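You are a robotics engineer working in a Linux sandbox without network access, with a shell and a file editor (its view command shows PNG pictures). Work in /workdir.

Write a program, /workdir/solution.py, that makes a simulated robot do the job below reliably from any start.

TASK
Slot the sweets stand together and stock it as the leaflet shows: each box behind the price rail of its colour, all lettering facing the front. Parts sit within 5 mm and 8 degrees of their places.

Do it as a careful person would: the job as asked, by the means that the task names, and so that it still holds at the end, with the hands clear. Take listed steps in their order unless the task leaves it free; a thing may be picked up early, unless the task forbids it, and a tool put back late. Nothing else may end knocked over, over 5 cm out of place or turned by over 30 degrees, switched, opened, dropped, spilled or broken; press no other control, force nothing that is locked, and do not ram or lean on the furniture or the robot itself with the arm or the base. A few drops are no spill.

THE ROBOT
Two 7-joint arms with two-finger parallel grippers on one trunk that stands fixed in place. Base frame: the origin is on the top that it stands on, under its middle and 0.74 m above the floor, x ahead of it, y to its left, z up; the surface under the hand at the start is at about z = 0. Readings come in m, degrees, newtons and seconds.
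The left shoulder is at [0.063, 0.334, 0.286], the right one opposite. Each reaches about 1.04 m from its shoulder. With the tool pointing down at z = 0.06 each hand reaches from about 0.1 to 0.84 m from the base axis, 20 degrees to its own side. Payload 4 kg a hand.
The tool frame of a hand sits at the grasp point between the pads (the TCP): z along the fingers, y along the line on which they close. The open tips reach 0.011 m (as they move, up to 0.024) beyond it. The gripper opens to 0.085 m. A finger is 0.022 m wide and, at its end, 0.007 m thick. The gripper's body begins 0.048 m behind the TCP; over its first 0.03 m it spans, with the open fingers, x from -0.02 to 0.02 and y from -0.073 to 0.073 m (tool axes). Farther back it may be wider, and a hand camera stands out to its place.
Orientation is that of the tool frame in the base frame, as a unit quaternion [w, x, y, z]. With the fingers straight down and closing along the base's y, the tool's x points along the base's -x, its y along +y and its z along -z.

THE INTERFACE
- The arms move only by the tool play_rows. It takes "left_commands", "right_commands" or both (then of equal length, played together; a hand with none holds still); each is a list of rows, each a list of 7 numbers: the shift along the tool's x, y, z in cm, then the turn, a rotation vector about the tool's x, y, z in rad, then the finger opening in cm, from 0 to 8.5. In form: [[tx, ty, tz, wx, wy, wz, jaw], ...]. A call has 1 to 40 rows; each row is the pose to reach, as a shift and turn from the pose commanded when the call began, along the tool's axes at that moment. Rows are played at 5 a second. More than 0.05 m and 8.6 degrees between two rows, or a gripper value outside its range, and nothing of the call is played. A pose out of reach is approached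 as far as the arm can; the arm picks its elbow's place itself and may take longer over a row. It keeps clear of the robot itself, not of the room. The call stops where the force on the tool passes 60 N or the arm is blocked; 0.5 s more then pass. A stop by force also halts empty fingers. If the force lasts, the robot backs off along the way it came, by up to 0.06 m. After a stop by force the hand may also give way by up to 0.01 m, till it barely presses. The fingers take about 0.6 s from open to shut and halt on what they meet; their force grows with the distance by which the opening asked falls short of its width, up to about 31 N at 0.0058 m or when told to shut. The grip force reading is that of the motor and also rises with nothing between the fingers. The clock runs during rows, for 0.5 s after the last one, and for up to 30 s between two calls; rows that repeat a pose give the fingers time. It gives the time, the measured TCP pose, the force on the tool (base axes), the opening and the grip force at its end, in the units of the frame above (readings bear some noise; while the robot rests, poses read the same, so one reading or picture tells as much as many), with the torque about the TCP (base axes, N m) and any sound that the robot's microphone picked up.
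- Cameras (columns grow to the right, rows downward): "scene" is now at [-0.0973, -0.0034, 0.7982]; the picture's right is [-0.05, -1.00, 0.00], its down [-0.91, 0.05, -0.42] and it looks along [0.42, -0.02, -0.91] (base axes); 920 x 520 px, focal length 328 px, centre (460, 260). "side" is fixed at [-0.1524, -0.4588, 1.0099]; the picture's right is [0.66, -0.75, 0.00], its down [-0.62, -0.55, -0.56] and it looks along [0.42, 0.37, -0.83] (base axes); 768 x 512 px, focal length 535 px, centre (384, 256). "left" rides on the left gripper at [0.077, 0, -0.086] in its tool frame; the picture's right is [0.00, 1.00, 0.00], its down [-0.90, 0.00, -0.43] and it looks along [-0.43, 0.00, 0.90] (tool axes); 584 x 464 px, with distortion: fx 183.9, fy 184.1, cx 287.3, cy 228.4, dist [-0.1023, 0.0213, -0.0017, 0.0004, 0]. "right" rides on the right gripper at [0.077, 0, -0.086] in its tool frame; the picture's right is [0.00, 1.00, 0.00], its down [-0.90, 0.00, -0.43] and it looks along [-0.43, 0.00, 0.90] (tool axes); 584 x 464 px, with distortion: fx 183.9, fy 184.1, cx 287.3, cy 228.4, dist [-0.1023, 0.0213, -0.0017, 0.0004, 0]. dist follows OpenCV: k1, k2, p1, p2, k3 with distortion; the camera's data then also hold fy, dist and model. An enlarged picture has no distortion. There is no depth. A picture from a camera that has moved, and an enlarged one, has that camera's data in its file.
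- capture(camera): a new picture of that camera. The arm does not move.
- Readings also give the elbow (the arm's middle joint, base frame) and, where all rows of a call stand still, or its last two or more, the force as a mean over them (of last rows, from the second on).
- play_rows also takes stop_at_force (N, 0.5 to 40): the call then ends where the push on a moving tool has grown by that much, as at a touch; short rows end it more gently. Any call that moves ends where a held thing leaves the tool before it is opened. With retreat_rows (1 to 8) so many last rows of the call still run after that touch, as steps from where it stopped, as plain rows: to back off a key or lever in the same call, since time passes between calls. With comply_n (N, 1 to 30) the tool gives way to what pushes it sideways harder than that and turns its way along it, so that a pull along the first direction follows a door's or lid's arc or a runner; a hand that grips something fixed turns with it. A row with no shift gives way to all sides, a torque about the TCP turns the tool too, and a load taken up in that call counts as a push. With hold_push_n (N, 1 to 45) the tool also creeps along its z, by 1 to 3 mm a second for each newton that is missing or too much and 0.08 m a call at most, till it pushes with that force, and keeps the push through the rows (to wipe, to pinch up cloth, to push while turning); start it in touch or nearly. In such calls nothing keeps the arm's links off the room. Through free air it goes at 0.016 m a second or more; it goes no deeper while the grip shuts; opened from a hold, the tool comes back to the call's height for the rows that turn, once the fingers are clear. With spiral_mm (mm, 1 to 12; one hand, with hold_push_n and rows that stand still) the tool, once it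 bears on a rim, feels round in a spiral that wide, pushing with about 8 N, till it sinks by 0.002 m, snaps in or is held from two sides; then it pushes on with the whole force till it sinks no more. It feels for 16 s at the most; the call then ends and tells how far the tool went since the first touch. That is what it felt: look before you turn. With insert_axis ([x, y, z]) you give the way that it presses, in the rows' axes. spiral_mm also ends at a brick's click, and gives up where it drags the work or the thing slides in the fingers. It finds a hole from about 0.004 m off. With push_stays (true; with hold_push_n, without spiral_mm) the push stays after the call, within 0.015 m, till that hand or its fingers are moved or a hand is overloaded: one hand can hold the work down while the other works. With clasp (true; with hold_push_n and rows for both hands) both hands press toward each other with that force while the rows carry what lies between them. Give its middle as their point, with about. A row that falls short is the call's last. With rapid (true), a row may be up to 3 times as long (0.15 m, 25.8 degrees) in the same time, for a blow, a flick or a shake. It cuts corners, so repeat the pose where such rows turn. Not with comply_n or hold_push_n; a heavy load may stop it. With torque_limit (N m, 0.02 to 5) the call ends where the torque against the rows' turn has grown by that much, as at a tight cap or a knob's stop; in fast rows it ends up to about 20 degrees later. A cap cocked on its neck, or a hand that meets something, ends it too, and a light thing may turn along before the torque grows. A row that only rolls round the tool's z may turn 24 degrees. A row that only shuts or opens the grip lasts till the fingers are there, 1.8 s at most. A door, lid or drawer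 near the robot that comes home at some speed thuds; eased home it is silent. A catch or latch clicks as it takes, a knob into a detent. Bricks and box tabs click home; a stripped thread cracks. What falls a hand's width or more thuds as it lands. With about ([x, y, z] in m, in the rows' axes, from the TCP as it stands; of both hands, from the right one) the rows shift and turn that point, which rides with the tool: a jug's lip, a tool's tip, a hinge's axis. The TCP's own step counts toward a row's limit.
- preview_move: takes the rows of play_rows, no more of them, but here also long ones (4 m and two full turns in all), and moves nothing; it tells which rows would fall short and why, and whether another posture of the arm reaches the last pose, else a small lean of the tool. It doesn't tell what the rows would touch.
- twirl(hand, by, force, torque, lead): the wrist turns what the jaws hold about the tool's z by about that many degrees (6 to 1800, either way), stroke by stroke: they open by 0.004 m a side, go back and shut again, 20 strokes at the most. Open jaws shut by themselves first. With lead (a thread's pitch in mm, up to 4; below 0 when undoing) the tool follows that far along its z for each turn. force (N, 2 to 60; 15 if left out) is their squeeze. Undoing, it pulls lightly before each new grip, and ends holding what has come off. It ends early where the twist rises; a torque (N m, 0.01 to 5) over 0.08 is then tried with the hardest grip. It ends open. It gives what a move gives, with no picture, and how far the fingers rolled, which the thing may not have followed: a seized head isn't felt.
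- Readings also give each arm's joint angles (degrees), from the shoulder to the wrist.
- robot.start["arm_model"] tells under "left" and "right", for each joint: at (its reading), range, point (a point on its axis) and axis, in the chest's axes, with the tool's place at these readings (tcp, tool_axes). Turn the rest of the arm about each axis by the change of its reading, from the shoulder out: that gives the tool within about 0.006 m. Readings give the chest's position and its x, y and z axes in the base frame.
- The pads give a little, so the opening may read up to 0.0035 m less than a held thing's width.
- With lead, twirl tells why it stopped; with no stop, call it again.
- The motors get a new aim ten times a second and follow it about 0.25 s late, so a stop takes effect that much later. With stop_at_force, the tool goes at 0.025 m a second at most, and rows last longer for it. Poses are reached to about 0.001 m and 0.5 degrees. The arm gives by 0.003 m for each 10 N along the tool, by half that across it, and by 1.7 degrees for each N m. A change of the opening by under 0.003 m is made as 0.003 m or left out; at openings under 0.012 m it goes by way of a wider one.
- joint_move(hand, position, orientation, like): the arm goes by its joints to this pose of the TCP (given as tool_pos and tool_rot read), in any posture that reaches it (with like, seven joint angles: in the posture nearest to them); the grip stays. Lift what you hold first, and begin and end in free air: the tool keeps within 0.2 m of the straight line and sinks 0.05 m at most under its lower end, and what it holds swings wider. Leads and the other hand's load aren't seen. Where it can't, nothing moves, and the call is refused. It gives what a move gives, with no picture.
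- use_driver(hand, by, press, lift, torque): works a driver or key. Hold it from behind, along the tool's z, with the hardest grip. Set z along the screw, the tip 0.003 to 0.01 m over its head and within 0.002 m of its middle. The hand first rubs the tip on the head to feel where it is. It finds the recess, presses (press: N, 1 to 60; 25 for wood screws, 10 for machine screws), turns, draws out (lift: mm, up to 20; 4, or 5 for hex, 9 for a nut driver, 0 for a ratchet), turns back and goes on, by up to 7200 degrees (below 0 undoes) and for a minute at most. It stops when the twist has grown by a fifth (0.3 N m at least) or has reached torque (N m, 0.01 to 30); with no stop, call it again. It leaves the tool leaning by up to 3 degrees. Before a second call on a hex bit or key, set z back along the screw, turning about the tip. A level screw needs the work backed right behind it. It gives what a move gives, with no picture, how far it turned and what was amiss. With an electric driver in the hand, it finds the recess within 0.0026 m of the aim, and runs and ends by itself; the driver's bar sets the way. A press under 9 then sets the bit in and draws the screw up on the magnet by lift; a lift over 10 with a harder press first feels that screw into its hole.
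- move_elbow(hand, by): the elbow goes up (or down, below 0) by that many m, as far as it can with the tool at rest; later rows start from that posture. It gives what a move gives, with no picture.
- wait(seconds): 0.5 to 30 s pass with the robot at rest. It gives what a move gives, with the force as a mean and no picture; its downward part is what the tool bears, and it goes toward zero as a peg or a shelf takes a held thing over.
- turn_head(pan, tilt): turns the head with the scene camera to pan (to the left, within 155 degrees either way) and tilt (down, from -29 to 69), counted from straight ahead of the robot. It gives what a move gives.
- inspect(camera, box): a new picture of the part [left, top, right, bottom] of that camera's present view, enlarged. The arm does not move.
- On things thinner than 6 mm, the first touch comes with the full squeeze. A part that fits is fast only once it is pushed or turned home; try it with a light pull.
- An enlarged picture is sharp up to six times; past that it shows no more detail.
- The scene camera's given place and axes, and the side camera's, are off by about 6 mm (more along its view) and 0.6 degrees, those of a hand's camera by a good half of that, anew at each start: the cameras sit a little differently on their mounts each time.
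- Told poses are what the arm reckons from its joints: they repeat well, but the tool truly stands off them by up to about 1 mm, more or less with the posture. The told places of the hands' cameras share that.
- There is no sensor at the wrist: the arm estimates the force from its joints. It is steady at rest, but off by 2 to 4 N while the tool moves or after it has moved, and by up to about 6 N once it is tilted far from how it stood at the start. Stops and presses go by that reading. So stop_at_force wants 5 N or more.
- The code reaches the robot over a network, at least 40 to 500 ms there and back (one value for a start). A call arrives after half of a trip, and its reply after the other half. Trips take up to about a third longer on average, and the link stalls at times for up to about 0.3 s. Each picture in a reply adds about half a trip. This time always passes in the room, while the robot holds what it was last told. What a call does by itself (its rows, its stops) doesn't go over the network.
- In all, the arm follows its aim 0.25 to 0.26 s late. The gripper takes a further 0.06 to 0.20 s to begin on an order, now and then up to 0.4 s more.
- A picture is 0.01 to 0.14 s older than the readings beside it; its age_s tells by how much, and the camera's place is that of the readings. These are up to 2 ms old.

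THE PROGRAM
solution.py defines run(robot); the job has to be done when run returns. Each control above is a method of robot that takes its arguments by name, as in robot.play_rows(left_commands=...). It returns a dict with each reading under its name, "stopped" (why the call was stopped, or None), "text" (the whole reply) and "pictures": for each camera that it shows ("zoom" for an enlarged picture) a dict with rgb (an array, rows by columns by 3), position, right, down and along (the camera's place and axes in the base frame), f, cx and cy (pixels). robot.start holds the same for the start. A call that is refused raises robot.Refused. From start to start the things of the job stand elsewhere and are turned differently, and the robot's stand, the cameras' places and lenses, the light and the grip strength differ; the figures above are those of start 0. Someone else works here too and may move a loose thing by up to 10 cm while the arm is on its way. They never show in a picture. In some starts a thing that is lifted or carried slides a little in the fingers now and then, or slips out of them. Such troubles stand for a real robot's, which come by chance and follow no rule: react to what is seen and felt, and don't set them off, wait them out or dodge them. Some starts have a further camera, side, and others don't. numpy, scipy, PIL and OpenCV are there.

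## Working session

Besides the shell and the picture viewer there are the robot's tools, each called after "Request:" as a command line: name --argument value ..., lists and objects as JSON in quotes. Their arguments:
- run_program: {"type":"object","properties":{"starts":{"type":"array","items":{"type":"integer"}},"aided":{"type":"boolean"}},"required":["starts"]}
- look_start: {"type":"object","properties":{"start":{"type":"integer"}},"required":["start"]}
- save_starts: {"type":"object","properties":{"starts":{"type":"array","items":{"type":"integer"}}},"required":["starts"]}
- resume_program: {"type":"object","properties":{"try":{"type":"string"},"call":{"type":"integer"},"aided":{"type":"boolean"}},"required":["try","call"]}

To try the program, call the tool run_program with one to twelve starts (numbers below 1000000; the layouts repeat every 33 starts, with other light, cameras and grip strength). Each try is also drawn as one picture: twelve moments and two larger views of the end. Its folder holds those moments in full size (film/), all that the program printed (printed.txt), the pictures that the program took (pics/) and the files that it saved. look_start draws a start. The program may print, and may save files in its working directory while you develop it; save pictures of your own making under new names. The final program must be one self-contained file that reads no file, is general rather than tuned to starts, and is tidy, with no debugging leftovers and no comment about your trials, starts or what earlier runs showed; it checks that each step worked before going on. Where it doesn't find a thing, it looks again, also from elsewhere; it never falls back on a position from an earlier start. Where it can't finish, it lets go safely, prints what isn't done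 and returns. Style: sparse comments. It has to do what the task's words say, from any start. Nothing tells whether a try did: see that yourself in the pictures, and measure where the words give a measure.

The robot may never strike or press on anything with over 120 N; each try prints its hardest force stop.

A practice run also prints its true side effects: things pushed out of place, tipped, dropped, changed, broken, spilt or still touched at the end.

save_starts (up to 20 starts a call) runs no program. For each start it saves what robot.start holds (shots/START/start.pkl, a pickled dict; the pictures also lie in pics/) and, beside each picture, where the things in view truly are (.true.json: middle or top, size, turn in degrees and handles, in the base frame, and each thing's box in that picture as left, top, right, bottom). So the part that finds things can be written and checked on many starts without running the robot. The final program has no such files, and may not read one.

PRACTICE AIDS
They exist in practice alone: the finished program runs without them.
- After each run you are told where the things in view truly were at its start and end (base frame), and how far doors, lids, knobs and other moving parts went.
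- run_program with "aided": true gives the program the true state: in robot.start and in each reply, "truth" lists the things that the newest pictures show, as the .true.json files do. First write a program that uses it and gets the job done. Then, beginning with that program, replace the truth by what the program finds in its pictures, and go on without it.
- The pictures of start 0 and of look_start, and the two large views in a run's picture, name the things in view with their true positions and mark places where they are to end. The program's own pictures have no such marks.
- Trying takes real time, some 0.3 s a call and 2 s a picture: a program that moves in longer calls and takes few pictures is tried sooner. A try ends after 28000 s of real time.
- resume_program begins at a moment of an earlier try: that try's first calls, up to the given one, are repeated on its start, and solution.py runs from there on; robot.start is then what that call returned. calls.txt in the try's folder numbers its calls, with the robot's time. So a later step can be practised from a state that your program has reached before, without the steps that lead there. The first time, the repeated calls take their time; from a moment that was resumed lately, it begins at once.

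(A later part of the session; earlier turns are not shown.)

View /workdir/m.png

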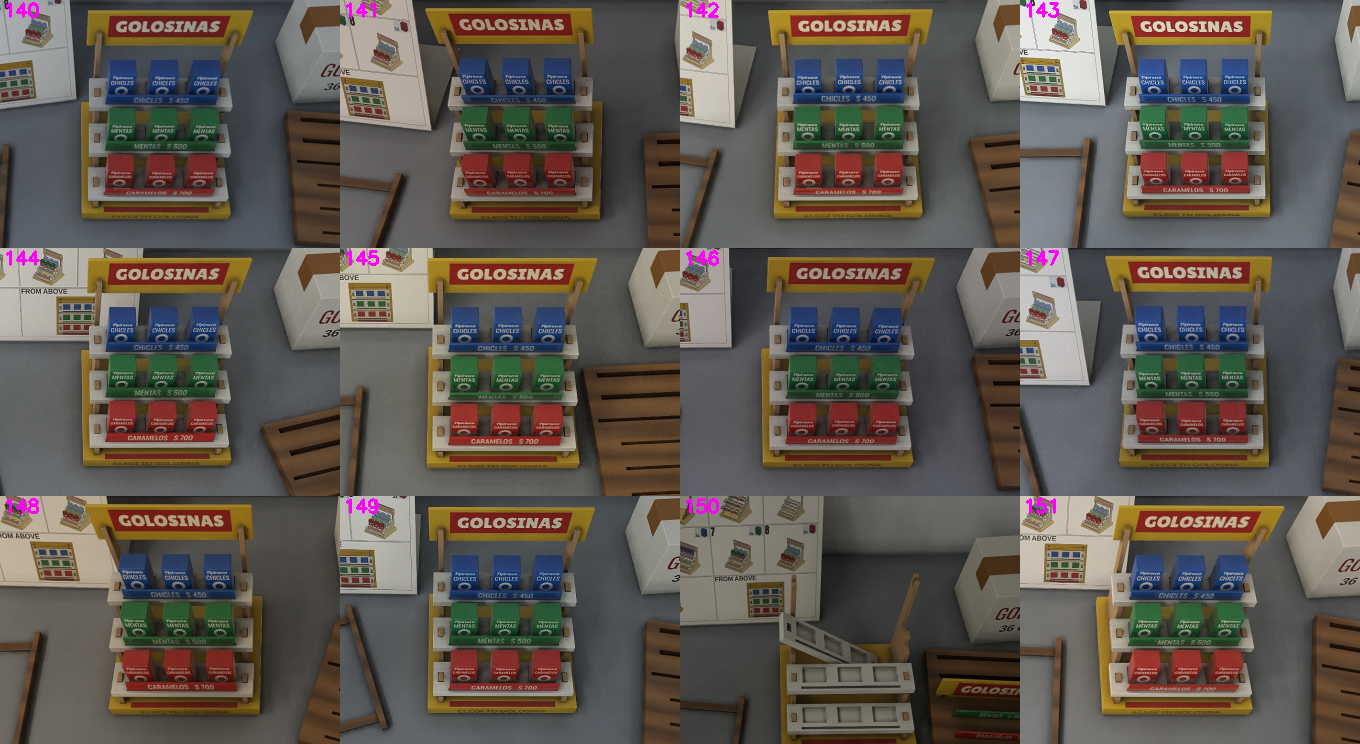

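```bash
cd /workdir; ls runs | tail -15; cat runs/020_start150/log.txt | head -150
```

```text
019_start137
019_start138
019_start139
020_start140
020_start141
020_start142
020_start143
020_start144
020_start145
020_start146
020_start147
020_start148
020_start149
020_start150
020_start151
[0 0s 0s] route right 0 1 0 [  0. -25.   0.  70.   0. 105. -90.] joints
[1 5s 18s] route left 0 1 0 [  0. -25.   0.  70.   0. 105.  90.] joints
[5 10s 40s] keep 1 base [array([  0.93, 187.35])]
[5 10s 40s] route left 0 1 0 [63. 33.  0. 78. 20. 65. 74.] joints
[7 16s 59s] keep 2 calibration [  0.91 171.94]
[7 16s 59s] route left 0 1 0 [  61.   17.    0.  110.    7.   29. -104.] joints
[9 27s 87s] keep 3 calibration [  0.8  144.68]
[9 27s 87s] route left 0 1 0 [  38.   43.    0.   59.  -19.   75. -161.] rows 15
[11 32s 103s] keep 4 calibration [  0.85 155.58]
[11 32s 103s] route left 0 1 0 [52. 41.  0. 58.  0. 86.  1.] rows 27
[13 38s 126s] keep 5 calibration [  0.78 126.17]
[13 38s 126s] calibration left [-0.15 -4.12  0.81  0.39 -0.18 -0.34] [ 417.11 -139.39   -0.01    0.01   -0.01    0.15] 0.6
[13 38s 126s] route left 0 1 0 [ 15. -30.   0. 113.  -3.  89.  50.] rows 14
[15 43s 141s] route left 0 1 0 [  0. -25.   0.  70.   0. 105.  90.] joints
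[16 46s 148s] route right 0 1 0 [  10.   18.    0.  102.  -21.   60. -121.] joints
[18 49s 160s] keep 6 calibration [  0.78 142.3 ]
[18 49s 160s] route right 0 1 0 [ 21.   1.   0. 122.  -2.  49.  39.] rows 27
[20 56s 182s] keep 7 calibration [  0.89 150.11]
[20 56s 182s] route right 0 1 0 [ 44.  14.   0. 105.  21.  59.  95.] joints
[22 60s 197s] keep 8 calibration [  0.95 161.39]
[22 60s 197s] route right 0 1 0 [ 36.  20.   0.  95.  -1.  71. -66.] joints
[24 70s 227s] keep 9 calibration [  0.77 130.4 ]
[24 70s 227s] calibration right [-2.34  0.95  6.98 -0.18  0.06  0.15] [ 416.49 -140.34   -0.11   -0.02    0.03   -0.33] 1.2
[24 70s 228s] route right 0 1 0 [-11. -26.   0. 111.   3.  87. -83.] joints
[26 74s 239s] route right 0 1 0 [  0. -25.   0.  70.   0. 105. -90.] joints
[28 77s 249s] scene 0.8367849962629433 175.39013521671293 [-2.39  1.34 -4.42  0.6  -0.08  0.86]
[30 77s 254s] found yellow header [ 405.5 -424.8    5.1   -0.    -0.1   -4.2] 32
[30 77s 256s] found red rail [ 314.9 -417.1    9.9    0.    -0.    -3.9] 21
[30 77s 257s] found green rail [ 358.8 -420.7    9.8    0.    -0.    -3.9] 14
[30 77s 258s] found blue rail [ 271.1 -414.1    9.7    0.    -0.    -3.9] 24
[30 77s 258s] found tan side [ 447.4 -427.5    5.     0.1   -0.   -94. ] 96
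[30 77s 258s] found tan side [ 492.8 -431.1    5.2   -0.    -0.   -94.2] 81
[30 77s 263s] found white shelf [158.8 133.8   0.2   0.5  -5.5 126.9] 158
[30 77s 263s] found white shelf [305.3 134.7  10.2   0.1  -0.1  -5.9] 156
[30 77s 263s] found white shelf [395.  125.4  10.1   0.1  -0.   -5.8] 155
[30 77s 265s] found red box [ 261.4 -116.4    0.    -0.     0.    14.2] 46
[30 77s 265s] found red box [141.2 -41.7   0.3  -0.    0.  -10.6] 42
[30 77s 265s] found red box [ 173.1 -318.7   -0.2   -0.    -0.   -10.9] 42
[30 77s 267s] found green box [205.  -11.   -0.1  -0.    0.  173.3] 45
[30 77s 267s] found green box [ 249.8 -232.3   -0.1   -0.     0.     1.7] 41
[30 77s 267s] found green box [ 138.5 -105.2   -0.3   -0.    -0.    19.5] 36
[30 77s 268s] found blue box [ 186.5 -172.8    0.     0.    -0.    68.9] 47
[30 77s 268s] found blue box [ 259.6 -175.    -0.     0.    -0.    -0. ] 41
[30 77s 268s] found blue box [261.5 -33.    0.1  -0.    0.  172.8] 40
[30 77s 268s] keep 10 stock []
[30 77s 268s] keep 11 stock []
[30 77s 268s] keep 12 stock []
[30 77s 268s] keep 13 stock []
[31 77s 303s] prop carton [ 206.58 -360.3     0.      0.     -0.      3.96] 0.62 105
[31 77s 303s] prop leaflet [154.96 390.81  -0.5   -0.37  23.69   1.79] 0.37 47
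[31 77s 304s] plan left side right cost 5.7 at [ 447. -428.    5.    0.   -0.  -94.] G [23.  0. 99.] [ 0.26  0.   -0.97] [-1.   0.  -0.3] 8 24 0 25 
[32 93s 310s] route right 0 1 0 [ -6.  22.   0. 110.  20.  49.  79.] joints
[34 102s 335s]   track tan side [  0.96 191.79] [-0.96  0.8   0.19 -0.18 -0.09 -0.25]
[34 102s 335s]   track tan side [  0.87 123.  ] [-1.16 -0.68  0.46  0.07  0.07  0.06]
[34 102s 335s] keep 14 pick None
[38 107s 356s]   gripped 8.1 [-0.1 -0.3 -0.3] [ 0.54  0.28  0.23 -0.02  0.04 -0.1 ]
[40 112s 379s] route right 230 1 0 [ 44.  24.   0. 105.  16.  40. 125.] joints
[43 115s 399s]   anchor [  0.83 150.36   0.65   0.  ]
[43 115s 400s]   sight whole [ 0.54 -0.08 -0.06  0.01 -0.02  0.29] play [-0.72 -0.66 -0.71 -0.15  0.42  0.2 ] leans [] spare 0.0 error [-0.68 -0.54 60.75  0.02  0.35 -0.13]
[43 115s 400s] keep 15 sight [  0.79  86.25   0.83 116.05]
[43 115s 400s] keep 16 sight [  0.8   52.89   0.83 149.48]
[43 115s 400s]   deliver [0.1 0.3 8.  0. ]
[45 121s 423s]     entered [-2.43 -0.26 12.06  0.07  2.07 -0.13] lag 0.0 [ 0.3 -0.3  0.4]
[46 124s 438s]     pushed [ 0.01  0.44  0.1   0.07  0.23 -0.13] [-0.1  0.4  4.7]
[51 128s 461s]   anchor [  0.78 130.89   1.15   0.29]
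[51 128s 461s]   sight whole [-1.2   0.08 -0.68  0.06  0.   -0.25] play [-0.12  0.48 -0.54  0.05 -0.12 -0.04] leans [] spare 0.0 error [-0.12  0.48 -0.54  0.05 -0.12 -0.04]
[51 128s 461s] keep 17 sight [  0.91 181.31   0.79 125.09]
[51 128s 461s] keep 18 sight [  0.89  67.28   0.84 151.41]
[51 128s 461s] PLACED left side [-0.12  0.48 -0.54  0.05 -0.12 -0.04] 0.91
[51 128s 461s] plan right side right cost 10.9 at [ 492. -430.    6.    0.   -0.  -94.] G [ 34.   0. 103.] [ 0.26  0.   -0.97] [-1.   0.  -0.3] 8 24 0 25 
[53 131s 470s] route right 100 1 0 [ -7.  27.   0. 101.  19.  53.  81.] joints
[55 135s 485s]   track tan side [  0.98 184.16] [-0.3  -0.07 -0.12 -0.17 -0.07 -0.09]
[55 135s 485s] keep 19 pick None
[59 140s 504s]   gripped 8.1 [1.  0.3 0.6] [-0.05 -0.35 -0.1  -0.26  0.18 -0.09]
[61 144s 523s] route right 100 1 100 [ -0.  15. -20. 121.  19.  32. 147.] rows 15
[65 149s 553s]   anchor [  0.76 116.51   1.89   0.07]
[65 149s 553s]   sight whole [ 1.03  0.36 -0.18  0.07  0.02 -0.04] play [ 1.78 -0.44  3.17  0.3  -1.18  0.39] leans [0.24] spare 0.0 error [-0.25 -0.49 55.23 -0.02 -1.24 -0.42]
[65 149s 553s] keep 20 sight [  0.8  107.41   0.83 215.84]
[65 149s 553s] keep 21 sight [  0.81 104.22   0.84 276.85]
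[65 149s 553s]   deliver [1.1 0.  8.  0. ]
[67 155s 576s]     entered [-2.01  0.23 12.19 -0.18  1.91  0.  ] lag 0.2 [0.7 1.4 0. ]
[68 158s 592s]     pushed [ 0.14 -0.17 -0.04 -0.04 -0.16 -0.1 ] [-0.4  0.5  3.3]
[73 162s 617s]   anchor [  0.79 108.05   1.58   0.09]
[73 162s 617s]   sight whole [-0.24 -0.51  0.    0.    0.07  0.04] play [ 0.15 -0.49 -0.39 -4.45  0.22 -0.07] leans [0.2] spare 0.0 error [ 0.16 -0.49 -0.41 -4.45  0.22 -0.04]
[73 162s 617s] keep 22 sight [  0.78 124.54   0.83 259.54]
[73 162s 617s] keep 23 sight [  0.76 101.6    0.84 260.68]
[81 173s 659s]   anchor [  0.82 135.68   0.47   0.06]
[81 173s 659s]   sight whole [ 0.05  0.53 -0.29  0.05  0.11  0.02] play [ 0.6   0.09 -0.29  0.05 -0.1   0.09] leans [0.07] spare 0.0 error [ 0.6   0.09 -0.29  0.05 -0.1   0.09]
[81 173s 659s] keep 24 sight [  0.95 179.08   0.85 267.11]
[81 173s 659s] keep 25 sight [  0.75 102.32   0.83 268.02]
[81 173s 659s] PLACED right side [ 0.6   0.09 -0.29  0.05 -0.1   0.09] 0.77
[81 173s 660s] plan lowest shelf right cost 3.0 at [305. 135.  10.   0.  -0.  -6.] G [ 0.  0. 18.] [ 0.  0. -1.] [0. 1. 0.] 56 70 0 25 
[83 178s 675s] route right 160 1 0 [62. 42.  0. 87.  0. 50. 22.] rows 15
[85 182s 689s]   track white shelf [  1.  162.4] [-3.15 -1.    1.71 -0.29  0.19 -0.01]
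[85 182s 689s]   track white shelf [  1.  153.8] [ 1.75  4.71  6.23  1.25 -0.42 -0.06]
[85 182s 689s]   track white shelf [  1.  130.2] [-3.24 -0.99  1.74 -0.2   0.13 -0.06]
[85 182s 689s] keep 26 pick None
[89 188s 712s]   gripped 55.9 [-0.9 -0.1  1.2] [-0.26 -0.14 -0.13 -0.02  0.11 -0.07]
[90 190s 722s] route right 0 1 50 [ 35.  20.  -0. 124.  -0.  36.  55.] rows 9
[94 193s 745s]   anchor [  0.83 104.71   0.2    0.08]
[94 193s 745s]   sight whole [-0.02 -0.51 -0.56  0.04  0.02 -0.02] play [ 0.11 -1.16 -0.11  0.04  0.16  0.23] leans [0.14 0.26] spare 0.6 error [-18.76   0.69  59.68   0.28  -0.07  -0.49]
[94 193s 745s] keep 27 sight [  1.   101.6    0.71  83.18]
[94 193s 745s] keep 28 sight [  0.97 160.27   0.85 235.94]
[94 193s 745s]   deliver [0.7 0.2 8.  0. ]
[95 196s 755s]     align [-0.37  0.04  0.29]
[96 198s 764s]     entered [-0.07  0.99 14.57 -1.99 -0.04 -0.02] lag -0.4 [-0.1 -0.5  0.2]
[97 201s 783s]     pushed [-0.2  -0.24  0.58 -0.12  0.04 -0.1 ] [-0.5  0.9  3.8]
[101 204s 798s]   anchor [  0.91 280.63   0.47   0.03]
[101 204s 798s]   sight whole [-0.41  0.03 -0.13  0.05  0.1  -0.02] play [ 0.4  -0.23 -0.   -0.04  0.02 -0.11] leans [-0.02  0.13] spare 0.4 error [ 0.29 -0.2  -0.02 -0.05  0.1   0.06]
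[101 204s 799s] keep 29 sight [  1.   196.6    0.77 163.93]
[101 204s 799s] keep 30 sight [  0.98 175.2    0.83 268.47]
[101 204s 799s] PLACED lowest shelf [ 0.29 -0.2  -0.02 -0.05  0.1   0.06] 0.99
[101 204s 799s] plan middle shelf right cost 1.1 at [392. 125.  12.  -0.   0.  -6.] G [ 0.  0. 18.] [ 0.  0. -1.] [0. 1. 0.] 56 70 0 25 
[103 207s 809s] route right 50 1 50 [54. 46.  0. 78. -0. 56. 30.] rows 8
[106 211s 822s]   track white shelf [  1.  161.4] [ 0.09  0.25 -0.18 -0.13 -0.08 -0.02]
[106 211s 822s] keep 31 pick None
[110 216s 842s]   gripped 55.9 [0.1 0.9 0.4] [-0.09 -0.19 -0.21 -0.04  0.23  0.07]
[111 218s 851s] route right 0 1 50 [40. 29. -4. 84.  3. 68. 42.] rows 7
[113 222s 866s] TEST drop white shelf 0.68 [421.   5. 215.]
[115 224s 877s] SETBACK the white shelf slipped out of the right hand
[117 228s 889s]   lost white shelf [425.   0. 219.]
[117 228s 889s] route right 0 1 0 [  0. -25.   0.  70.   0. 105.  90.] joints
[119 231s 901s]   sway 2.5 [ 0.73 -0.73  0.32 -0.06 -0.02  0.02]
[119 231s 901s]   anchor [  0.91 309.73   0.73   0.  ]
[119 231s 901s]   sway 2.5 [-0.98 -1.62  0.66 -0.09  0.07 -0.07]
[120 231s 904s] route right 0 1 0 [ -3.  26.   0.  73. -27.  98.  44.] rows 12
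[122 235s 916s] route right 0 1 0 [ 79.  26.   0.  66.  30. 100.  58.] rows 17
[124 239s 929s] prop carton [ 207.68 -359.09    0.      0.     -0.      5.24] 0.78 82
[124 239s 930s] prop leaflet [154.22 390.61   0.2   -0.32  22.65   1.57] 0.47 42
[124 239s 930s]     orient white shelf [-0.69 -0.29 -0.29 -0.71]
[124 239s 930s]     orient white shelf [-0.22 -0.7  -0.63 -0.22]
[124 239s 931s]     orient white shelf [-0.2  -0.62 -0.7  -0.2 ]
[124 239s 931s]     free [ 425.   10.  227. -180.    4.   -2.] 0.25/56 gap 40.0 level []
[124 239s 931s]   discover shelf white [425.  10. 221.] 0.25 57
[124 239s 933s]     orient white shelf [-0.68 -0.19 -0.18 -0.65]
[124 239s 933s]     orient white shelf [-0.1  -0.61 -0.62 -0.11]
[124 239s 933s]     orient white shelf [-0.1  -0.58 -0.6  -0.1 ]
[124 239s 933s]     orient white shelf [-0.71 -0.21 -0.19 -0.73]
[124 239s 933s]     orient white shelf [-0.08 -0.69 -0.67 -0.1 ]
[124 239s 933s]     orient white shelf [-0.07 -0.64 -0.64 -0.08]
[124 239s 933s]     orient white shelf [-0.65 -0.14 -0.13 -0.61]
[124 239s 933s]     orient white shelf [-0.1  -0.6  -0.62 -0.1 ]
[124 239s 933s]     orient white shelf [-0.09 -0.57 -0.59 -0.1 ]
[124 239s 933s]     free [626. -79. 113. -84.  76. -33.] 0.38/46 gap 40.0 level []
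[124 239s 933s]   discover shelf white [631. -77. 111.] 0.38 46
[124 239s 936s]     orient white shelf [0.69 0.22 0.22 0.2 ]
[124 239s 936s]     orient white shelf [0.95 0.33 0.33 0.27]
[124 239s 936s]     orient white shelf [0.99 0.36 0.35 0.29]
[124 239s 936s]     orient white shelf [-0.42 -0.26 -0.26 -0.41]
[124 239s 936s]     orient white shelf [-0.21 -0.71 -0.66 -0.22]
```

```bash
cd /workdir; cat src/p6_job.py
```

```text
# ---------------------------------------------------------------- the job

# For each long part: the axis along which it lies, and how far from the middle its two ends enter.
ENDS = {'side': (X, 102.), 'rail': (Y, 85.), 'shelf': (Y, SIDE_Y), 'header': (Y, SIDE_Y), 'box': (Y, 20.)}
LEAD = 7.
DITHER = (0, 0, .8, -.8, 0, 1.5, -1.5, 0)
MEETING_SPOTS = ((350, 320), (420, 370), (330, 450), (500, 420))
PATIENCE = 90.
FAULTS = (Setback, ValueError, ArithmeticError, LookupError, cv2.error)


class Job(Bench):
    def __init__(self, robot):
        super().__init__(robot)
        self.handled, self.banned = None, set()

    # ------------------------------------------------------------ choosing what to do

    def cheapest(self, parts, choice, onward):
        arms, other = self.body.arms, self.body.other
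        tolls = {arm: 3. * (other(arm).T[2, 3] < 500) for arm in arms}
        for lean in (25, 55):
            plans = [best_plan(part, choice[part.kind], {a: self.room(a, part, other=other(a).rest(lean)) for a in arms},
                               tolls, onward, self.banned) for part in parts]
            if any(plans):
                plan = min(filter(None, plans), key=lambda p: p.cost)
                plan.rest = lean
                return plan
        return None

    def direct(self, parts, goals):
        def onward(arm, room, grasp, picks):
            return best_place(arm, room, goals, grasp, grasp.G, picks)
        return self.cheapest(parts, GRASPS, onward)

    def receptions(self, giver, part, G, held, seat, ways):
        """Grasps by which the other arm can take over a part held at G and bring it to the seat, cheapest first."""
        taker, found = self.body.other(giver), []
        room = self.room(taker, part, other=giver.rest())
        for grasp in GRASPS[part.kind]:
            if ways.get((taker, grasp), True) and (gap := hands_gap(part, G, held, grasp)) > 6:
                if (taker, grasp) not in ways:
                    ways[taker, grasp] = best_place(taker, room, seat.goals(), grasp, grasp.G, [(0, taker.rest())])
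                if ways[taker, grasp]:
                    found.append((grasp.cost + (14 - gap) / 2 + ways[taker, grasp].cost, grasp))
            if len(found) > 7:
                break
        return sorted(found, key=lambda r: r[0])

    def relayed(self, part, seat):
        """A plan in which one hand takes the part anyhow and hands it to the other."""
        ways = {}

        def onward(arm, room, grasp, picks):
            found = self.receptions(arm, part, grasp.G, grasp, seat, ways)
            return Way(found[0][0] + min(c for c, _ in picks), None, 0, arm.rest()) if found else None
        return self.cheapest([part], SPARE_GRASPS, onward)

    def free_spots(self, part, lie=np.eye(4), *shunned):
        """Poses on the table where the part would be clear of everything, the roomy ones first."""
        x, y = self.base.T[:2, 3]
        spots = [T for kind, T in self.vacated if kind == part.kind and T[2, 2] > .95]
        table = itertools.product(np.arange(70, x + 61, 30), y + np.arange(-510, 511, 30), (0,), (0, 90))
        spots += sorted((flat(*spot) @ lie for spot in table), key=lambda T: norm(T[:2, 3] - (250, 0)))
        site = Solid.of((x - 135, x + 125, y - 135, y + 135, 0, 200))
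        others = Solid.join([self.scenery(part), self.backdrop, MAST_PLATE, site, *shunned])
        posts = np.vstack([MAST[:5]] + [arm.kin.spheres(arm.q)[0, :5] for arm in self.body.arms])
        frames = Solid.join(SHAPES[kind].solid.at(T) for kind, T in self.vacated if kind == 'shelf' and T[2, 3] > 8)
        taken = []
        for room, T in itertools.product((22, 8), spots):
            solid = part.shape.solid.at(T)
            low = solid.corners().min(0)
            if low[0] > 2 * room and solid.gap(others) > room and solid.gap_to_spheres(posts) > 16 + 2 * room \
                    and all(apart(T, other)[0] > 50 for other in taken) \
                    and (low[2] > 2 or solid.distance(self.clutter).min(initial=99) > room + 3
                         and solid.gap(frames) > room - 12):
                taken.append(T)
                yield T

    def aside(self, part, seat=None, *shunned):
        """A plan that sets the part down on the table; with a seat, so that it can be taken from there to that."""
        lying = part.T
        for T in itertools.islice(self.free_spots(part, np.eye(4), *shunned), 8 * (part.kind in ('box', 'shelf'))):
            plan = self.direct([part], [(T @ turn(Z, a), (0,)) for a in ((0, 180) if T[2, 3] < 2 else (0,))])
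            if plan:
                part.T = plan.way.goal
                onward = seat is None or self.direct([part], seat.goals())
                part.T = lying
                if onward:
                    return plan
        return None

    def plans(self, seat):
        """Ways toward filling the seat, the simplest first, each with the seat if it ends there."""
        way = SHAPES[seat.kind].solid.at([shift(z=h) @ seat.goal() for h in (0, 15, 30)])
        fitting = [p for p in self.loose() if seat.takes(p)]
        blocking = [p for p in self.loose() if p.solid().gap(way) < 1][:1]
        groups = [blocking] if blocking else [[p for p in fitting if p.stray], [p for p in fitting if not p.stray]]
        for parts in groups:
            parts = [p for p in parts if p in fitting]
            yield self.direct(parts, seat.goals()), seat
            for part in parts:
                yield self.aside(part, seat), None
                yield self.relayed(part, seat), seat
        wanted = Solid.join(p.solid() for p in blocking or fitting)
        for part in blocking + [p for p in self.loose() if p not in fitting and p.solid().gap(wanted) < 38]:
            yield self.aside(part, None, wanted.grown(25)), None

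    def plan(self):
        empty = [seat for seat in self.seats if not seat.part]
        due = [s for s in empty if s.kind == 'rail'] if empty[0].kind == 'rail' else empty[:1]
        for seat in due:
            for plan, end in self.plans(seat):
                if plan:
                    plan.seat = end
                    return plan
        for part, seat in itertools.product(self.loose(), due):
            if part.stray and seat.takes(part):
                self.handled = part
                self.drag(part, seat)
                break
        raise Setback(f'there is no way to bring the {empty[0].name} to its place')

    def drag(self, part, seat):
        """Draws a part that offers no hold into the open, with the shut fingertips pressed on it."""
        body, lying, began = self.body, part.T, time.process_time()
        rooms = {arm: self.room(arm, part, other=body.other(arm).rest()) for arm in body.arms}
        for move in escapes(part, rooms[body.arms[0]]):
            if time.process_time() - began > PATIENCE:
                return
            part.T = pose(move) @ lying
            useful = self.direct([part], seat.goals()) or self.relayed(part, seat)
            part.T = lying
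            options = [(*way, arm) for arm in body.arms if useful for way in presses(arm, rooms[arm], part, move)]
            if options:
                _, q, T, arm = min(options, key=lambda o: o[0])
                note('drag', part, arm.name, move, np.round(untwist(T)))  #D
                self.rest(body.other(arm))
                body.set_jaw(arm, 0)
                self.go(arm, q)
                body.move(arm, shift(z=12) @ T)
                if not body.move(arm, shift(z=-5) @ T, 3, stop_at_force=5) and (arm.T - T)[2, 3] < 6:
                    body.move(arm, pose(move) @ arm.aim, 6, hold_push_n=7)
                    note('  dragged', untwist(inv(T) @ arm.T), arm.force)  #D
                    part.T, arm.aim = pose(move) @ part.T, arm.T
                body.move(arm, shift(z=HOVER) @ arm.aim, 20)
                return

    # ------------------------------------------------------------ taking a part

    def shown(self, name, P):
        """Those of the points that the robot doesn't hide from the camera."""
        hands, arms = self.body.blockers()
        eye = self.body.camera_pose(name)[:3, 3]
        seen = ~(hands.hides(eye, P) | spheres_hide(arms, eye, P))
        return P[seen] if seen.sum() > 3 else P

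    def examine(self, arm, part, spot):
        """Measures a part under the hand, and its neighbours."""
        body = self.body
        near = [p for p in self.loose() if p is not part and p.solid().gap(part.solid(), 70.) < 70]
        view = body.look(arm.name, self.shown(arm.name, np.vstack([apply(part.T, part.shape.points), patch(spot, 70, 70)])))
        found = self.track(part, view)
        self.follow([view], near)
        keep('pick', view, [part] + near, None, self)  #D
        if not found:
            self.lose(part)
        if self.lacking():
            raise Setback('a part is not where it was')

    def fetch(self):
        body = self.body
        for _ in range(8):
            plan = self.plan()
            arm, part, grasp = plan.arm, plan.part, plan.grasp
            note('plan', plan.seat.name if plan.seat else 'ASIDE %s' % untwist(plan.way.goal), arm.name, 'cost %.1f' % plan.cost, 'at', np.round(untwist(part.T)), 'G', np.round(grasp.G[:3, 3]), np.round(grasp.G[:3, 2], 2), np.round(grasp.G[:3, 0], 1), grasp.width, plan.opening, plan.way.lean, plan.rest, 'RELAY' * (plan.way.goal is None))  #D
            self.rest(body.other(arm), plan.rest)
            body.set_jaw(arm, plan.opening)
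            self.go(arm, plan.pick)
            expected = part.T
            self.examine(arm, part, (part.T @ grasp.G)[:3, 3])
            moved, turned = apart(expected, part.T)
            if moved > 20 or turned > 15 or pick_gap(self.room(arm, part), part, grasp, plan.opening) < 1.5:
                continue
            if not body.reaches(arm, part.T @ grasp.G):
                note('  out of reach')  #D
                self.banned.add((arm, grasp))
                continue
            self.handled, lying, up = part, part.T, upward(part, grasp)
            self.seize(arm, part, grasp, up)
            self.vacated.append((part.kind, lying))
            if not body.play(arm, [pose(h * up) @ arm.aim for h in (3, 9, 18, 32, 48, HOVER)]):
                raise Setback(f'the {part} does not come up')
            return plan
        raise Setback('there is no hold on the next part')

    def grip(self, arm, part, grasp):
        self.body.set_jaw(arm, grasp.width - 3.2 if part.kind == 'box' else 0)
        return -min(1.6 if part.kind == 'box' else 3.6, grasp.width / 2) < arm.width - grasp.width < 2 + grasp.askew / 6

    def seize(self, arm, part, grasp, up):
        """Comes down on the part, against the direction up, and closes the fingers on it."""
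        body, T, opening = self.body, part.T @ grasp.G, arm.jaw
        body.move(arm, pose(48 * up) @ T)
        there = any(body.move(arm, T, 5., stop_at_force=9) or (arm.T - T)[:3, 3] @ up < 3 for _ in range(2))
        if not there or not self.grip(arm, part, grasp):
            note('  missed', there, arm.width, untwist(inv(T) @ arm.T))  #D
            self.banned.add((arm, grasp))
            body.set_jaw(arm, opening)
            body.move(arm, pose(HOVER * up) @ T)
            raise Setback(f'the fingers did not get hold of the {part}')
        note('  gripped', round(arm.width, 1), arm.force, untwist(inv(T) @ arm.T))  #D
        arm.held, arm.held_width, arm.grasp = part, arm.width, grasp
        arm.grip = twist(untwist(inv(arm.T) @ T) * (1, 0, 1, 0, 1, 0)) @ inv(grasp.G)

    def let_go(self, arm, nudge=np.eye(4)):
        """Opens a little first, so that a thin part that is flicked falls back upright."""
        body, grasp, part = self.body, arm.grasp, arm.held
        arm.held = None
        if part.kind == 'side':
            body.play(arm, [arm.aim] * 4, jaw=12.5)
        body.set_jaw(arm, grasp.release)
        body.play(arm, [shift(z=h) @ nudge @ arm.aim for h in (3, 6, 10, 20, 38, HOVER)])

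    def way_to(self, arm, goals, least):
        return best_place(arm, self.room(arm), goals, arm.grasp, inv(arm.grip), [(0, arm.q)], least)

    def set_down(self, arm, way):
        part, T = arm.held, way.goal @ inv(arm.grip)
        self.go(arm, arm.kin.solve(shift(z=HOVER) @ T, way.posture)[0][0])
        self.body.move(arm, shift(z=25) @ T, 20)
        self.body.move(arm, shift(z=-2) @ T, 4, stop_at_force=7)
        self.let_go(arm)
        part.T = way.goal

    def put_away(self, arm):
        """Sets down what the hand holds, where such a part lay or else on the free table."""
        part = arm.held
        self.rest(self.body.other(arm))
        lie = turn(Y, 180) @ arm.grip
        lie = shift(z=-part.shape.solid.at(lie).corners()[:, 2].min()) @ lie
        others = Solid.join(p.solid() for p in [self.base] + self.parts if p is not part)
        former = [T for kind, T in self.vacated[::-1] if kind == part.kind and part.shape.solid.at(T).gap(others) > 1]
        for least in (1., -4.):
            for T in itertools.chain(former, self.free_spots(part, lie)):
                goals = [(T @ flip, (0,)) for flip in part.shape.flips[:1 if part.kind == 'side' else 4]]
                if way := self.way_to(arm, goals, least):
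                    return self.set_down(arm, way)
        raise Setback(f'there is no place to put the {part} down')

    # ------------------------------------------------------------ passing a part from hand to hand

    def meet(self, giver, D):
        """Brings the hands together so that the free one stands back from the pose D of the giver's tool frame."""
        taker, options = self.body.other(giver), []
        room = self.room(giver, other=taker.rest())
        facing = aligning(unit(apply(D, WRIST) - WRIST), unit(taker.kin.points[1] - giver.kin.points[1]))
        for (toll, (x, z)), angle in itertools.product(enumerate(MEETING_SPOTS), range(0, 360, 30)):
            A = shift(x, max(0, self.right_limit + 590), z) @ turn(Y, angle) @ facing @ pose(-D[:3, 3] / 2)
            for first, a in sorted(stances(giver, room, A, 0 * Z, giver.width), key=lambda s: s[0])[:1]:
                if sweep_gaps(giver, room, a[None]).min() > 28:
                    rest = self.room(taker, other=a)
                    options += [(toll + first + second + travel(giver.q, a) / 2, a, b)
                                for second, b in stances(taker, rest, A @ D, -2 * (A @ D)[:3, 2], taker.jaw)
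                                if sweep_gaps(taker, rest, b[None]).min() > 10]
        if options:
            _, a, b = min(options, key=lambda o: o[0])
            note('  meet', len(options), round(_, 1), np.round(a), np.round(b))  #D
            self.rest(taker)
            self.go(giver, a)
            self.go(taker, b)
        return bool(options)

    def regard(self, giver):
        """Measures a held part with the cameras of both hands."""
        part = giver.held
        P = part.shape.solid.grown(22).at(part.T).corners()
        views = [self.body.look(arm.name, P) for arm in (giver, self.body.other(giver))]
< truncated lines 279-282 >
...pinch) @ part.T
        flips = part.shape.flips if part.kind == 'shelf' else [np.eye(4)]
        for rough, flip in itertools.product([part.T] + [squared] * bool(askew), flips):
            part.T, views[0].T = rough @ flip, eye
            play = Freedom([part], (3, .6 + askew / 24, 3, 1.5 + askew / 3, 4, 1), pinch)
            self.fit(views, [part], play, (12, 2, 10, 3 + askew / 2, 14, 2), .85, (1.5, .9, .5), (2., 1.2))
            mismatch = Freedom([views[0], part], (1.5, 1.5, 1.5, .3, .3, .3), giver.T)
            for reaches in ((2., 1.2), (1., .7)):
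                refine(self.outlines(views, [part]), [play, mismatch], reaches)
            results.append((part.T, *agreement(self.outlines(views, [part])), views[0].T))
            note('  regard', play.v, mismatch.v, np.round([agreement(self.outlines([v], [part])) for v in views], 2).ravel())  #D
        part.T, share, _, views[0].T = max(results, key=merit)
        for v in views: keep('regard', v, [part], None, self)  #D
        if share < .4:
            raise Setback(f'the {part} is not in the hand as it should be')
        orient(part, views, self.scenery(part), part.T)
        giver.grip = inv(giver.T) @ part.T

    def hand_over(self, giver, seat):
        """Passes the part to the other hand, which takes it so that it can put it in the seat."""
        body, taker, part, ways = self.body, self.body.other(giver), giver.held, {}
        if part.kind == 'rail' and any(self.meet(giver, shift(z=60) @ turn(axis, 180)) for axis in (X, Y)):
            self.regard(giver)
        for _ in range(3):
            self.rest(taker)
            for _, grasp in self.receptions(giver, part, inv(giver.grip), giver.grasp, seat, ways):
                body.set_jaw(taker, grasp.openings[0])
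                if (taker, grasp) not in self.banned and self.meet(giver, giver.grip @ grasp.G):
                    break
            else:
                break
            note('  taking', np.round(grasp.G[:3, 3]), np.round(grasp.G[:3, 2], 2), np.round(grasp.G[:3, 0], 1), grasp.width)  #D
            expected = part.T @ grasp.G
            self.regard(giver)
            T = part.T @ grasp.G
            if max(apart(expected, T)) < 25 and hands_gap(part, inv(giver.grip), giver.grasp, grasp) > 3 \
                    and body.reaches(taker, T):
                self.seize(taker, part, grasp, -T[:3, 2])
                giver.held = None
                body.set_jaw(giver, giver.grasp.release)
                body.play(giver, [giver.aim @ shift(z=-h) for h in (6, 18, 38, HOVER, 90)])
                self.rest(giver)
                return taker
        raise Setback(f'the {part} cannot be passed to the {taker.name} hand')

    # ------------------------------------------------------------ measuring at the stand

    def witness(self, arm, P, top):
        """A second view of the points, from the head or else from the other hand."""
        scenery = self.scenery(arm.held).grown(-1)
        hands, arms = self.body.blockers()

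        def worth(name):
            T = self.body.camera_pose(name)
            inside = unit(apply(inv(T), P))[:, 2] > .65
            return np.mean(inside & ~Solid.join([hands, scenery]).hides(T[:3, 3], P) & ~spheres_hide(arms, T[:3, 3], P))
        view, mate = self.stand_view(top), self.body.other(arm).name
        views = [view] if self.anchor(view) else []
        if (not views or worth('scene') < .5 * worth(mate)) and worth(mate) > .15:
            view = self.body.look(mate, np.vstack([P, self.base.solid().corners()]))
            share, amount = self.register(view, (4, 4, 4, .3, .3, .4))
            note('  witness', mate, np.round((worth(mate), worth('scene'), share, amount), 2))  #D
            views += [view] * bool(share > .55 and amount > 30)
        return views

    def sight(self, arm, seat, part):
        """Measures the part, held or let go, together with the stand; gives the share of its outline that is found."""
        self.level()
        own = apply(part.T, part.shape.points)
        around = apply(seat.goal(), part.shape.solid.grown(14).corners())
        near = np.vstack([apply(s.part.T, s.part.shape.points) for s in seat.supports])
        view = self.body.look(arm.name, self.shown(arm.name, np.vstack([own, around, near])))
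        hidden = near[~view.shows(near, Solid.of())]
        subject = hidden if len(seat.supports) == 2 and arm.held and len(hidden) else own
        others = []
        for second in (part.kind != 'box', True):
            if second and not others:
                others = self.witness(arm, subject, own[:, 2].max() if part.kind == 'header' else 120)
            whole = Freedom(self.stand() + others, (2, 2, 1.5, .15, .15, .3), self.base.T)
            share = self.fit([view], self.steady(), whole, (4, 4, 2.5, .2, .2, .6), .7, (1.5, .8))[0]
            if share > .5 or others:
                break
        if share < .5 and not others:
            raise Setback('the stand is not where it was')
        views = [view] + others
        freedoms = [whole] + [Freedom([v], (3, 3, 3, .2, .2, .2)) for v in others]
        firm = [p for p in self.stand() if p.kind in ('base', 'side', 'shelf') and p is not part]
        for p in firm[1:]:
            freedoms.append(Freedom([p], np.add(PLAY[p.kind], (0, 0, .15, .05, .05, 0))))
            if p.kind == 'side' and len(seat.supports) == 2:
                self.fit(views, [p], freedoms[-1], (0, 0, 0, 4.5, 0, 0), .8, (1.5, .9, .5), ())
                freedoms[-1].v[:] = 0
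        if arm.held:
            play = Freedom([part], (3, .4, 3, .2, 2.5, .2), arm.T @ shift(z=12))
            self.fit(views, [part], play, (4, 1, 5, .4, 3, .4), .9, (1.5, .9, .5), (1.5, 1.))
            self.fit(views, [part], play, (14, 1, 24, .4, 14, .4), .7, (1.5, .9, .5), (1.5, 1.))
        else:
            play = Freedom([part], np.add(PLAY[part.kind], (.6, .6, .6, .6, .6, .3)))
            self.fit(views, [part], play, 2 * play.sigma + (0, 0, seat.depth, 2, 2, 0), .8, (1.5, .9, .5), (1.5, 1.))
        found = play.v.copy()  #D
        play.v *= .3
        for reaches in ((1.5, 1.), (.7, .5)):
            refine(self.outlines(views, firm + [part]), freedoms + [play], reaches)
        if arm.held:
            arm.grip = inv(arm.T) @ part.T
        note('  sight whole', whole.v, 'play', play.v + .7 * found, 'leans', np.array([p.seat.error(p.T)[3] for p in firm if p.kind == 'side']), 'spare %.1f' % seat.spare(), 'error', seat.error(part.T))  #D
        for v in views: keep('sight', v, firm + [part], (*agreement(self.outlines([v], [part])), *agreement(self.outlines([v], firm))), self)  #D
        return agreement(self.outlines(views, [part]))[0]

    # ------------------------------------------------------------ putting a part in its place

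    def align(self, arm, target, point):
        """Brings a point of the held part over its target by the arm's readings, coming from above each time."""
        for _ in range(3):
            off = apply(target, point) - apply(arm.held.T, point)
            note('    align', off)  #D
            if abs(off[1]) < .45 and abs(off[0]) < .8:
                return
            aim = pose(off * (.8, .8, 0)) @ arm.aim
            self.body.play(arm, [shift(z=h) @ aim for h in (2, 2, 1, 0)])

    def offer(self, arm, seat, lean, dither):
        """Lowers the part into its seat, one end ahead of the other; tells how high it has stayed."""
        body, part = self.body, arm.held
        goal = seat.nearest(part.T)
        axis, half = ENDS[part.kind]
        on_tabs, hand = len(seat.supports) == 2, inv(arm.grip)
        axis = axis * (np.sign(hand[:3, 0 if on_tabs else 3] @ axis) or 1)
        across = np.cross(Z, axis)
        slope = 0 if part.kind == 'box' else np.degrees(LEAD / 2 / half)

        def at(height, slide=0., tilt=0., aside=0.):
            end = pose(half * axis)
            return (goal @ pose(slide * axis + aside * across + height * Z) @ turn(Y, -lean)
                    @ end @ turn(across, tilt) @ inv(end))
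        first, second = (seat.spare() / 2, dither - seat.spare() / 2) if on_tabs else (-2., 1.) if slope else (0., 0.)
        entry = at(seat.depth + 3, first, slope)
        above = shift(z=max(0., (part.T - entry)[2, 3])) @ entry
        body.play(arm, body.line(arm.aim, above @ hand, 20) + body.line(above @ hand, shift(z=3) @ entry @ hand, 15)
                  + [shift(z=h) @ entry @ hand for h in (1.5, 0)])
        if on_tabs:
            self.align(arm, entry, half * axis)
        trim = pose((arm.aim - entry @ hand)[:3, 3] * (on_tabs, on_tabs, 0))
        heights = np.linspace(seat.depth + 2, seat.depth - LEAD / 2, 6 if on_tabs else 13)
        sway = (0 if on_tabs else 1.) * np.exp(.5j * np.pi * np.arange(len(heights)))
        sway[-1] = 0
        body.play(arm, [trim @ at(h, first + s.real * (not slope), slope, s.imag + dither * (not on_tabs)) @ hand
                        for h, s in zip(heights, sway)])
        lag = (arm.T - arm.aim)[2, 3]
        note('    entered', seat.error(part.T), 'lag %.1f' % lag, arm.force)  #D
        if lag > 2 and arm.force[2] > 5:
            return seat.depth
        way = [at(heights[-1] - k * .3, second, slope * (1 - k / 5)) for k in (0, 0, 1, 2, 3, 4, 5)]
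        way = (way if slope else []) + [at(h, 0) for h in np.arange(heights[-1] - 3, 0, -2.)] + [at(-.8)]
        if not body.play(arm, [trim @ T @ hand for T in way], stop_at_force=12) \
                and 2 < seat.error(part.T)[2] < seat.depth - 5:
            body.move(arm, trim @ at(-.8) @ hand, 1.5, stop_at_force=16)
        note('    pushed', seat.error(part.T), arm.force)  #D
        return seat.error(part.T)[2]

    def straighten(self, arm, seat, part, held_at):
        """Takes a leaning side between the fingers once more."""
        for _ in range(3):
            if abs(seat.error(part.T)[3]) < 1.2:
                return
            self.body.set_jaw(arm, 36)
            self.body.move(arm, shift(z=2) @ held_at, 5, stop_at_force=8)
            self.grip(arm, part, arm.grasp)
            arm.held, arm.grip = part, inv(held_at) @ seat.goal()
            self.let_go(arm)
            part.T = seat.goal()
            self.sight(arm, seat, part)

    def deliver(self, arm, seat):
        """Brings the held part over its seat and measures it there; gives the arm that then holds it and the lean."""
        part = arm.held
        for _ in range(4):
            way = self.way_to(arm, seat.goals(), 2.5) or self.way_to(arm, seat.goals(), .5)
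            if not way:
                arm = self.hand_over(arm, seat)
                continue
            hover = way.goal @ shift(-18 * (part.kind == 'shelf'), 0, HOVER) @ turn(Y, -way.lean) @ inv(arm.grip)
            self.go(arm, arm.kin.solve(hover, way.posture)[0][0])
            if self.sight(arm, seat, part) < .35:
                raise Setback(f'the {part} is not in the hand as it should be')
            goal = seat.nearest(way.goal)
            moved, turned = apart(goal, way.goal)
            gap = place_gap(self.room(arm), goal @ turn(Y, -way.lean) @ inv(arm.grip), arm.grasp)
            note('  deliver', np.round((moved, turned, gap, way.lean), 1))  #D
            if moved < 15 and turned < 5 and gap > 0:
                return arm, way.lean
        raise Setback(f'the {part} does not get to its place')

    def place(self, arm, seat):
        body, part = self.body, arm.held
        arm, lean = self.deliver(arm, seat)
        for dither in DITHER:
            high = self.offer(arm, seat, lean, dither)
            if high < 2.2:
                break
            body.move(arm, shift(z=seat.depth + 16 - seat.error(part.T)[2]) @ arm.aim, 8)
            self.sight(arm, seat, part)
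        else:
            raise Setback(f'the {seat.name} does not go in')
        # A rail goes in leaning where the header leaves the knuckles no room; a fingertip then sets it upright.
        held_at, knuckles = arm.aim, seat.goal() @ shift(z=105)
        self.let_go(arm, knuckles @ turn(Y, -3.4 * bool(lean)) @ inv(knuckles))
        part.T, part.seat = seat.nearest(part.T), seat
        share = self.sight(arm, seat, part)
        if part.kind == 'side':
            self.straighten(arm, seat, part, held_at)
        note('PLACED', seat.name, seat.error(part.T), round(share, 2))  #D
        if share < .3 or not seat.holds(part.T):
            raise Setback(f'the {seat.name} does not sit in its place')
        seat.part = part

    # ------------------------------------------------------------ the whole job

    def recover(self):
        """Frees the hands and finds out afresh how things stand."""
        body = self.body
        for arm in body.arms:
            if arm.held:
                self.put_away(arm)
            elif arm.grasp and arm.jaw < arm.grasp.width:
                body.set_jaw(arm, arm.grasp.release)
                body.move(arm, shift(z=raised(arm, self.room(arm, self.handled), arm.q)[:4][-1][0]) @ arm.aim, 25)
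        if self.handled:
            self.lose(self.handled)
            self.handled = None
        self.find_stand()
        for _ in range(3):
            for kind, colour in self.lacking():
                part = self.seek(kind, colour)
                for seat in self.seats:
                    if seat.ready() and seat.takes(part) and seat.holds(part.T):
                        part.seat, seat.part = seat, part
            self.audit()
            if not self.lacking():
                return

    def advance(self):
        plan = self.fetch()
        if plan.seat:
            self.place(plan.arm, plan.seat)
        else:
            self.set_down(plan.arm, plan.way)
        self.handled = None
        if plan.seat and plan.part.stray or not self.undone():
            self.audit()

    def work(self):
        """Fills seat after seat; gives up when many tries in a row bring it no further."""
        tries, fewest, trouble = 0, np.inf, None
        while tries < 10:
            try:
                if not self.seats:
                    self.survey()
                elif trouble or self.lacking():
                    self.recover()
                elif self.undone():
                    self.advance()
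                else:
                    return None
                trouble = None
            except FAULTS as fault:
                note('SETBACK', fault if isinstance(fault, Setback) else traceback.format_exc())  #D
                trouble = fault
            tries += bool(trouble) or .25
            if self.seats and len(self.undone()) < fewest:
                tries, fewest, self.banned = 0, len(self.undone()), set()
        return trouble

    def finish(self):
        for arm in self.body.arms:
            with suppress(*FAULTS):
                if arm.held:
                    self.put_away(arm)
        for arm in self.body.arms:
            with suppress(*FAULTS):
                self.rest(arm)
```

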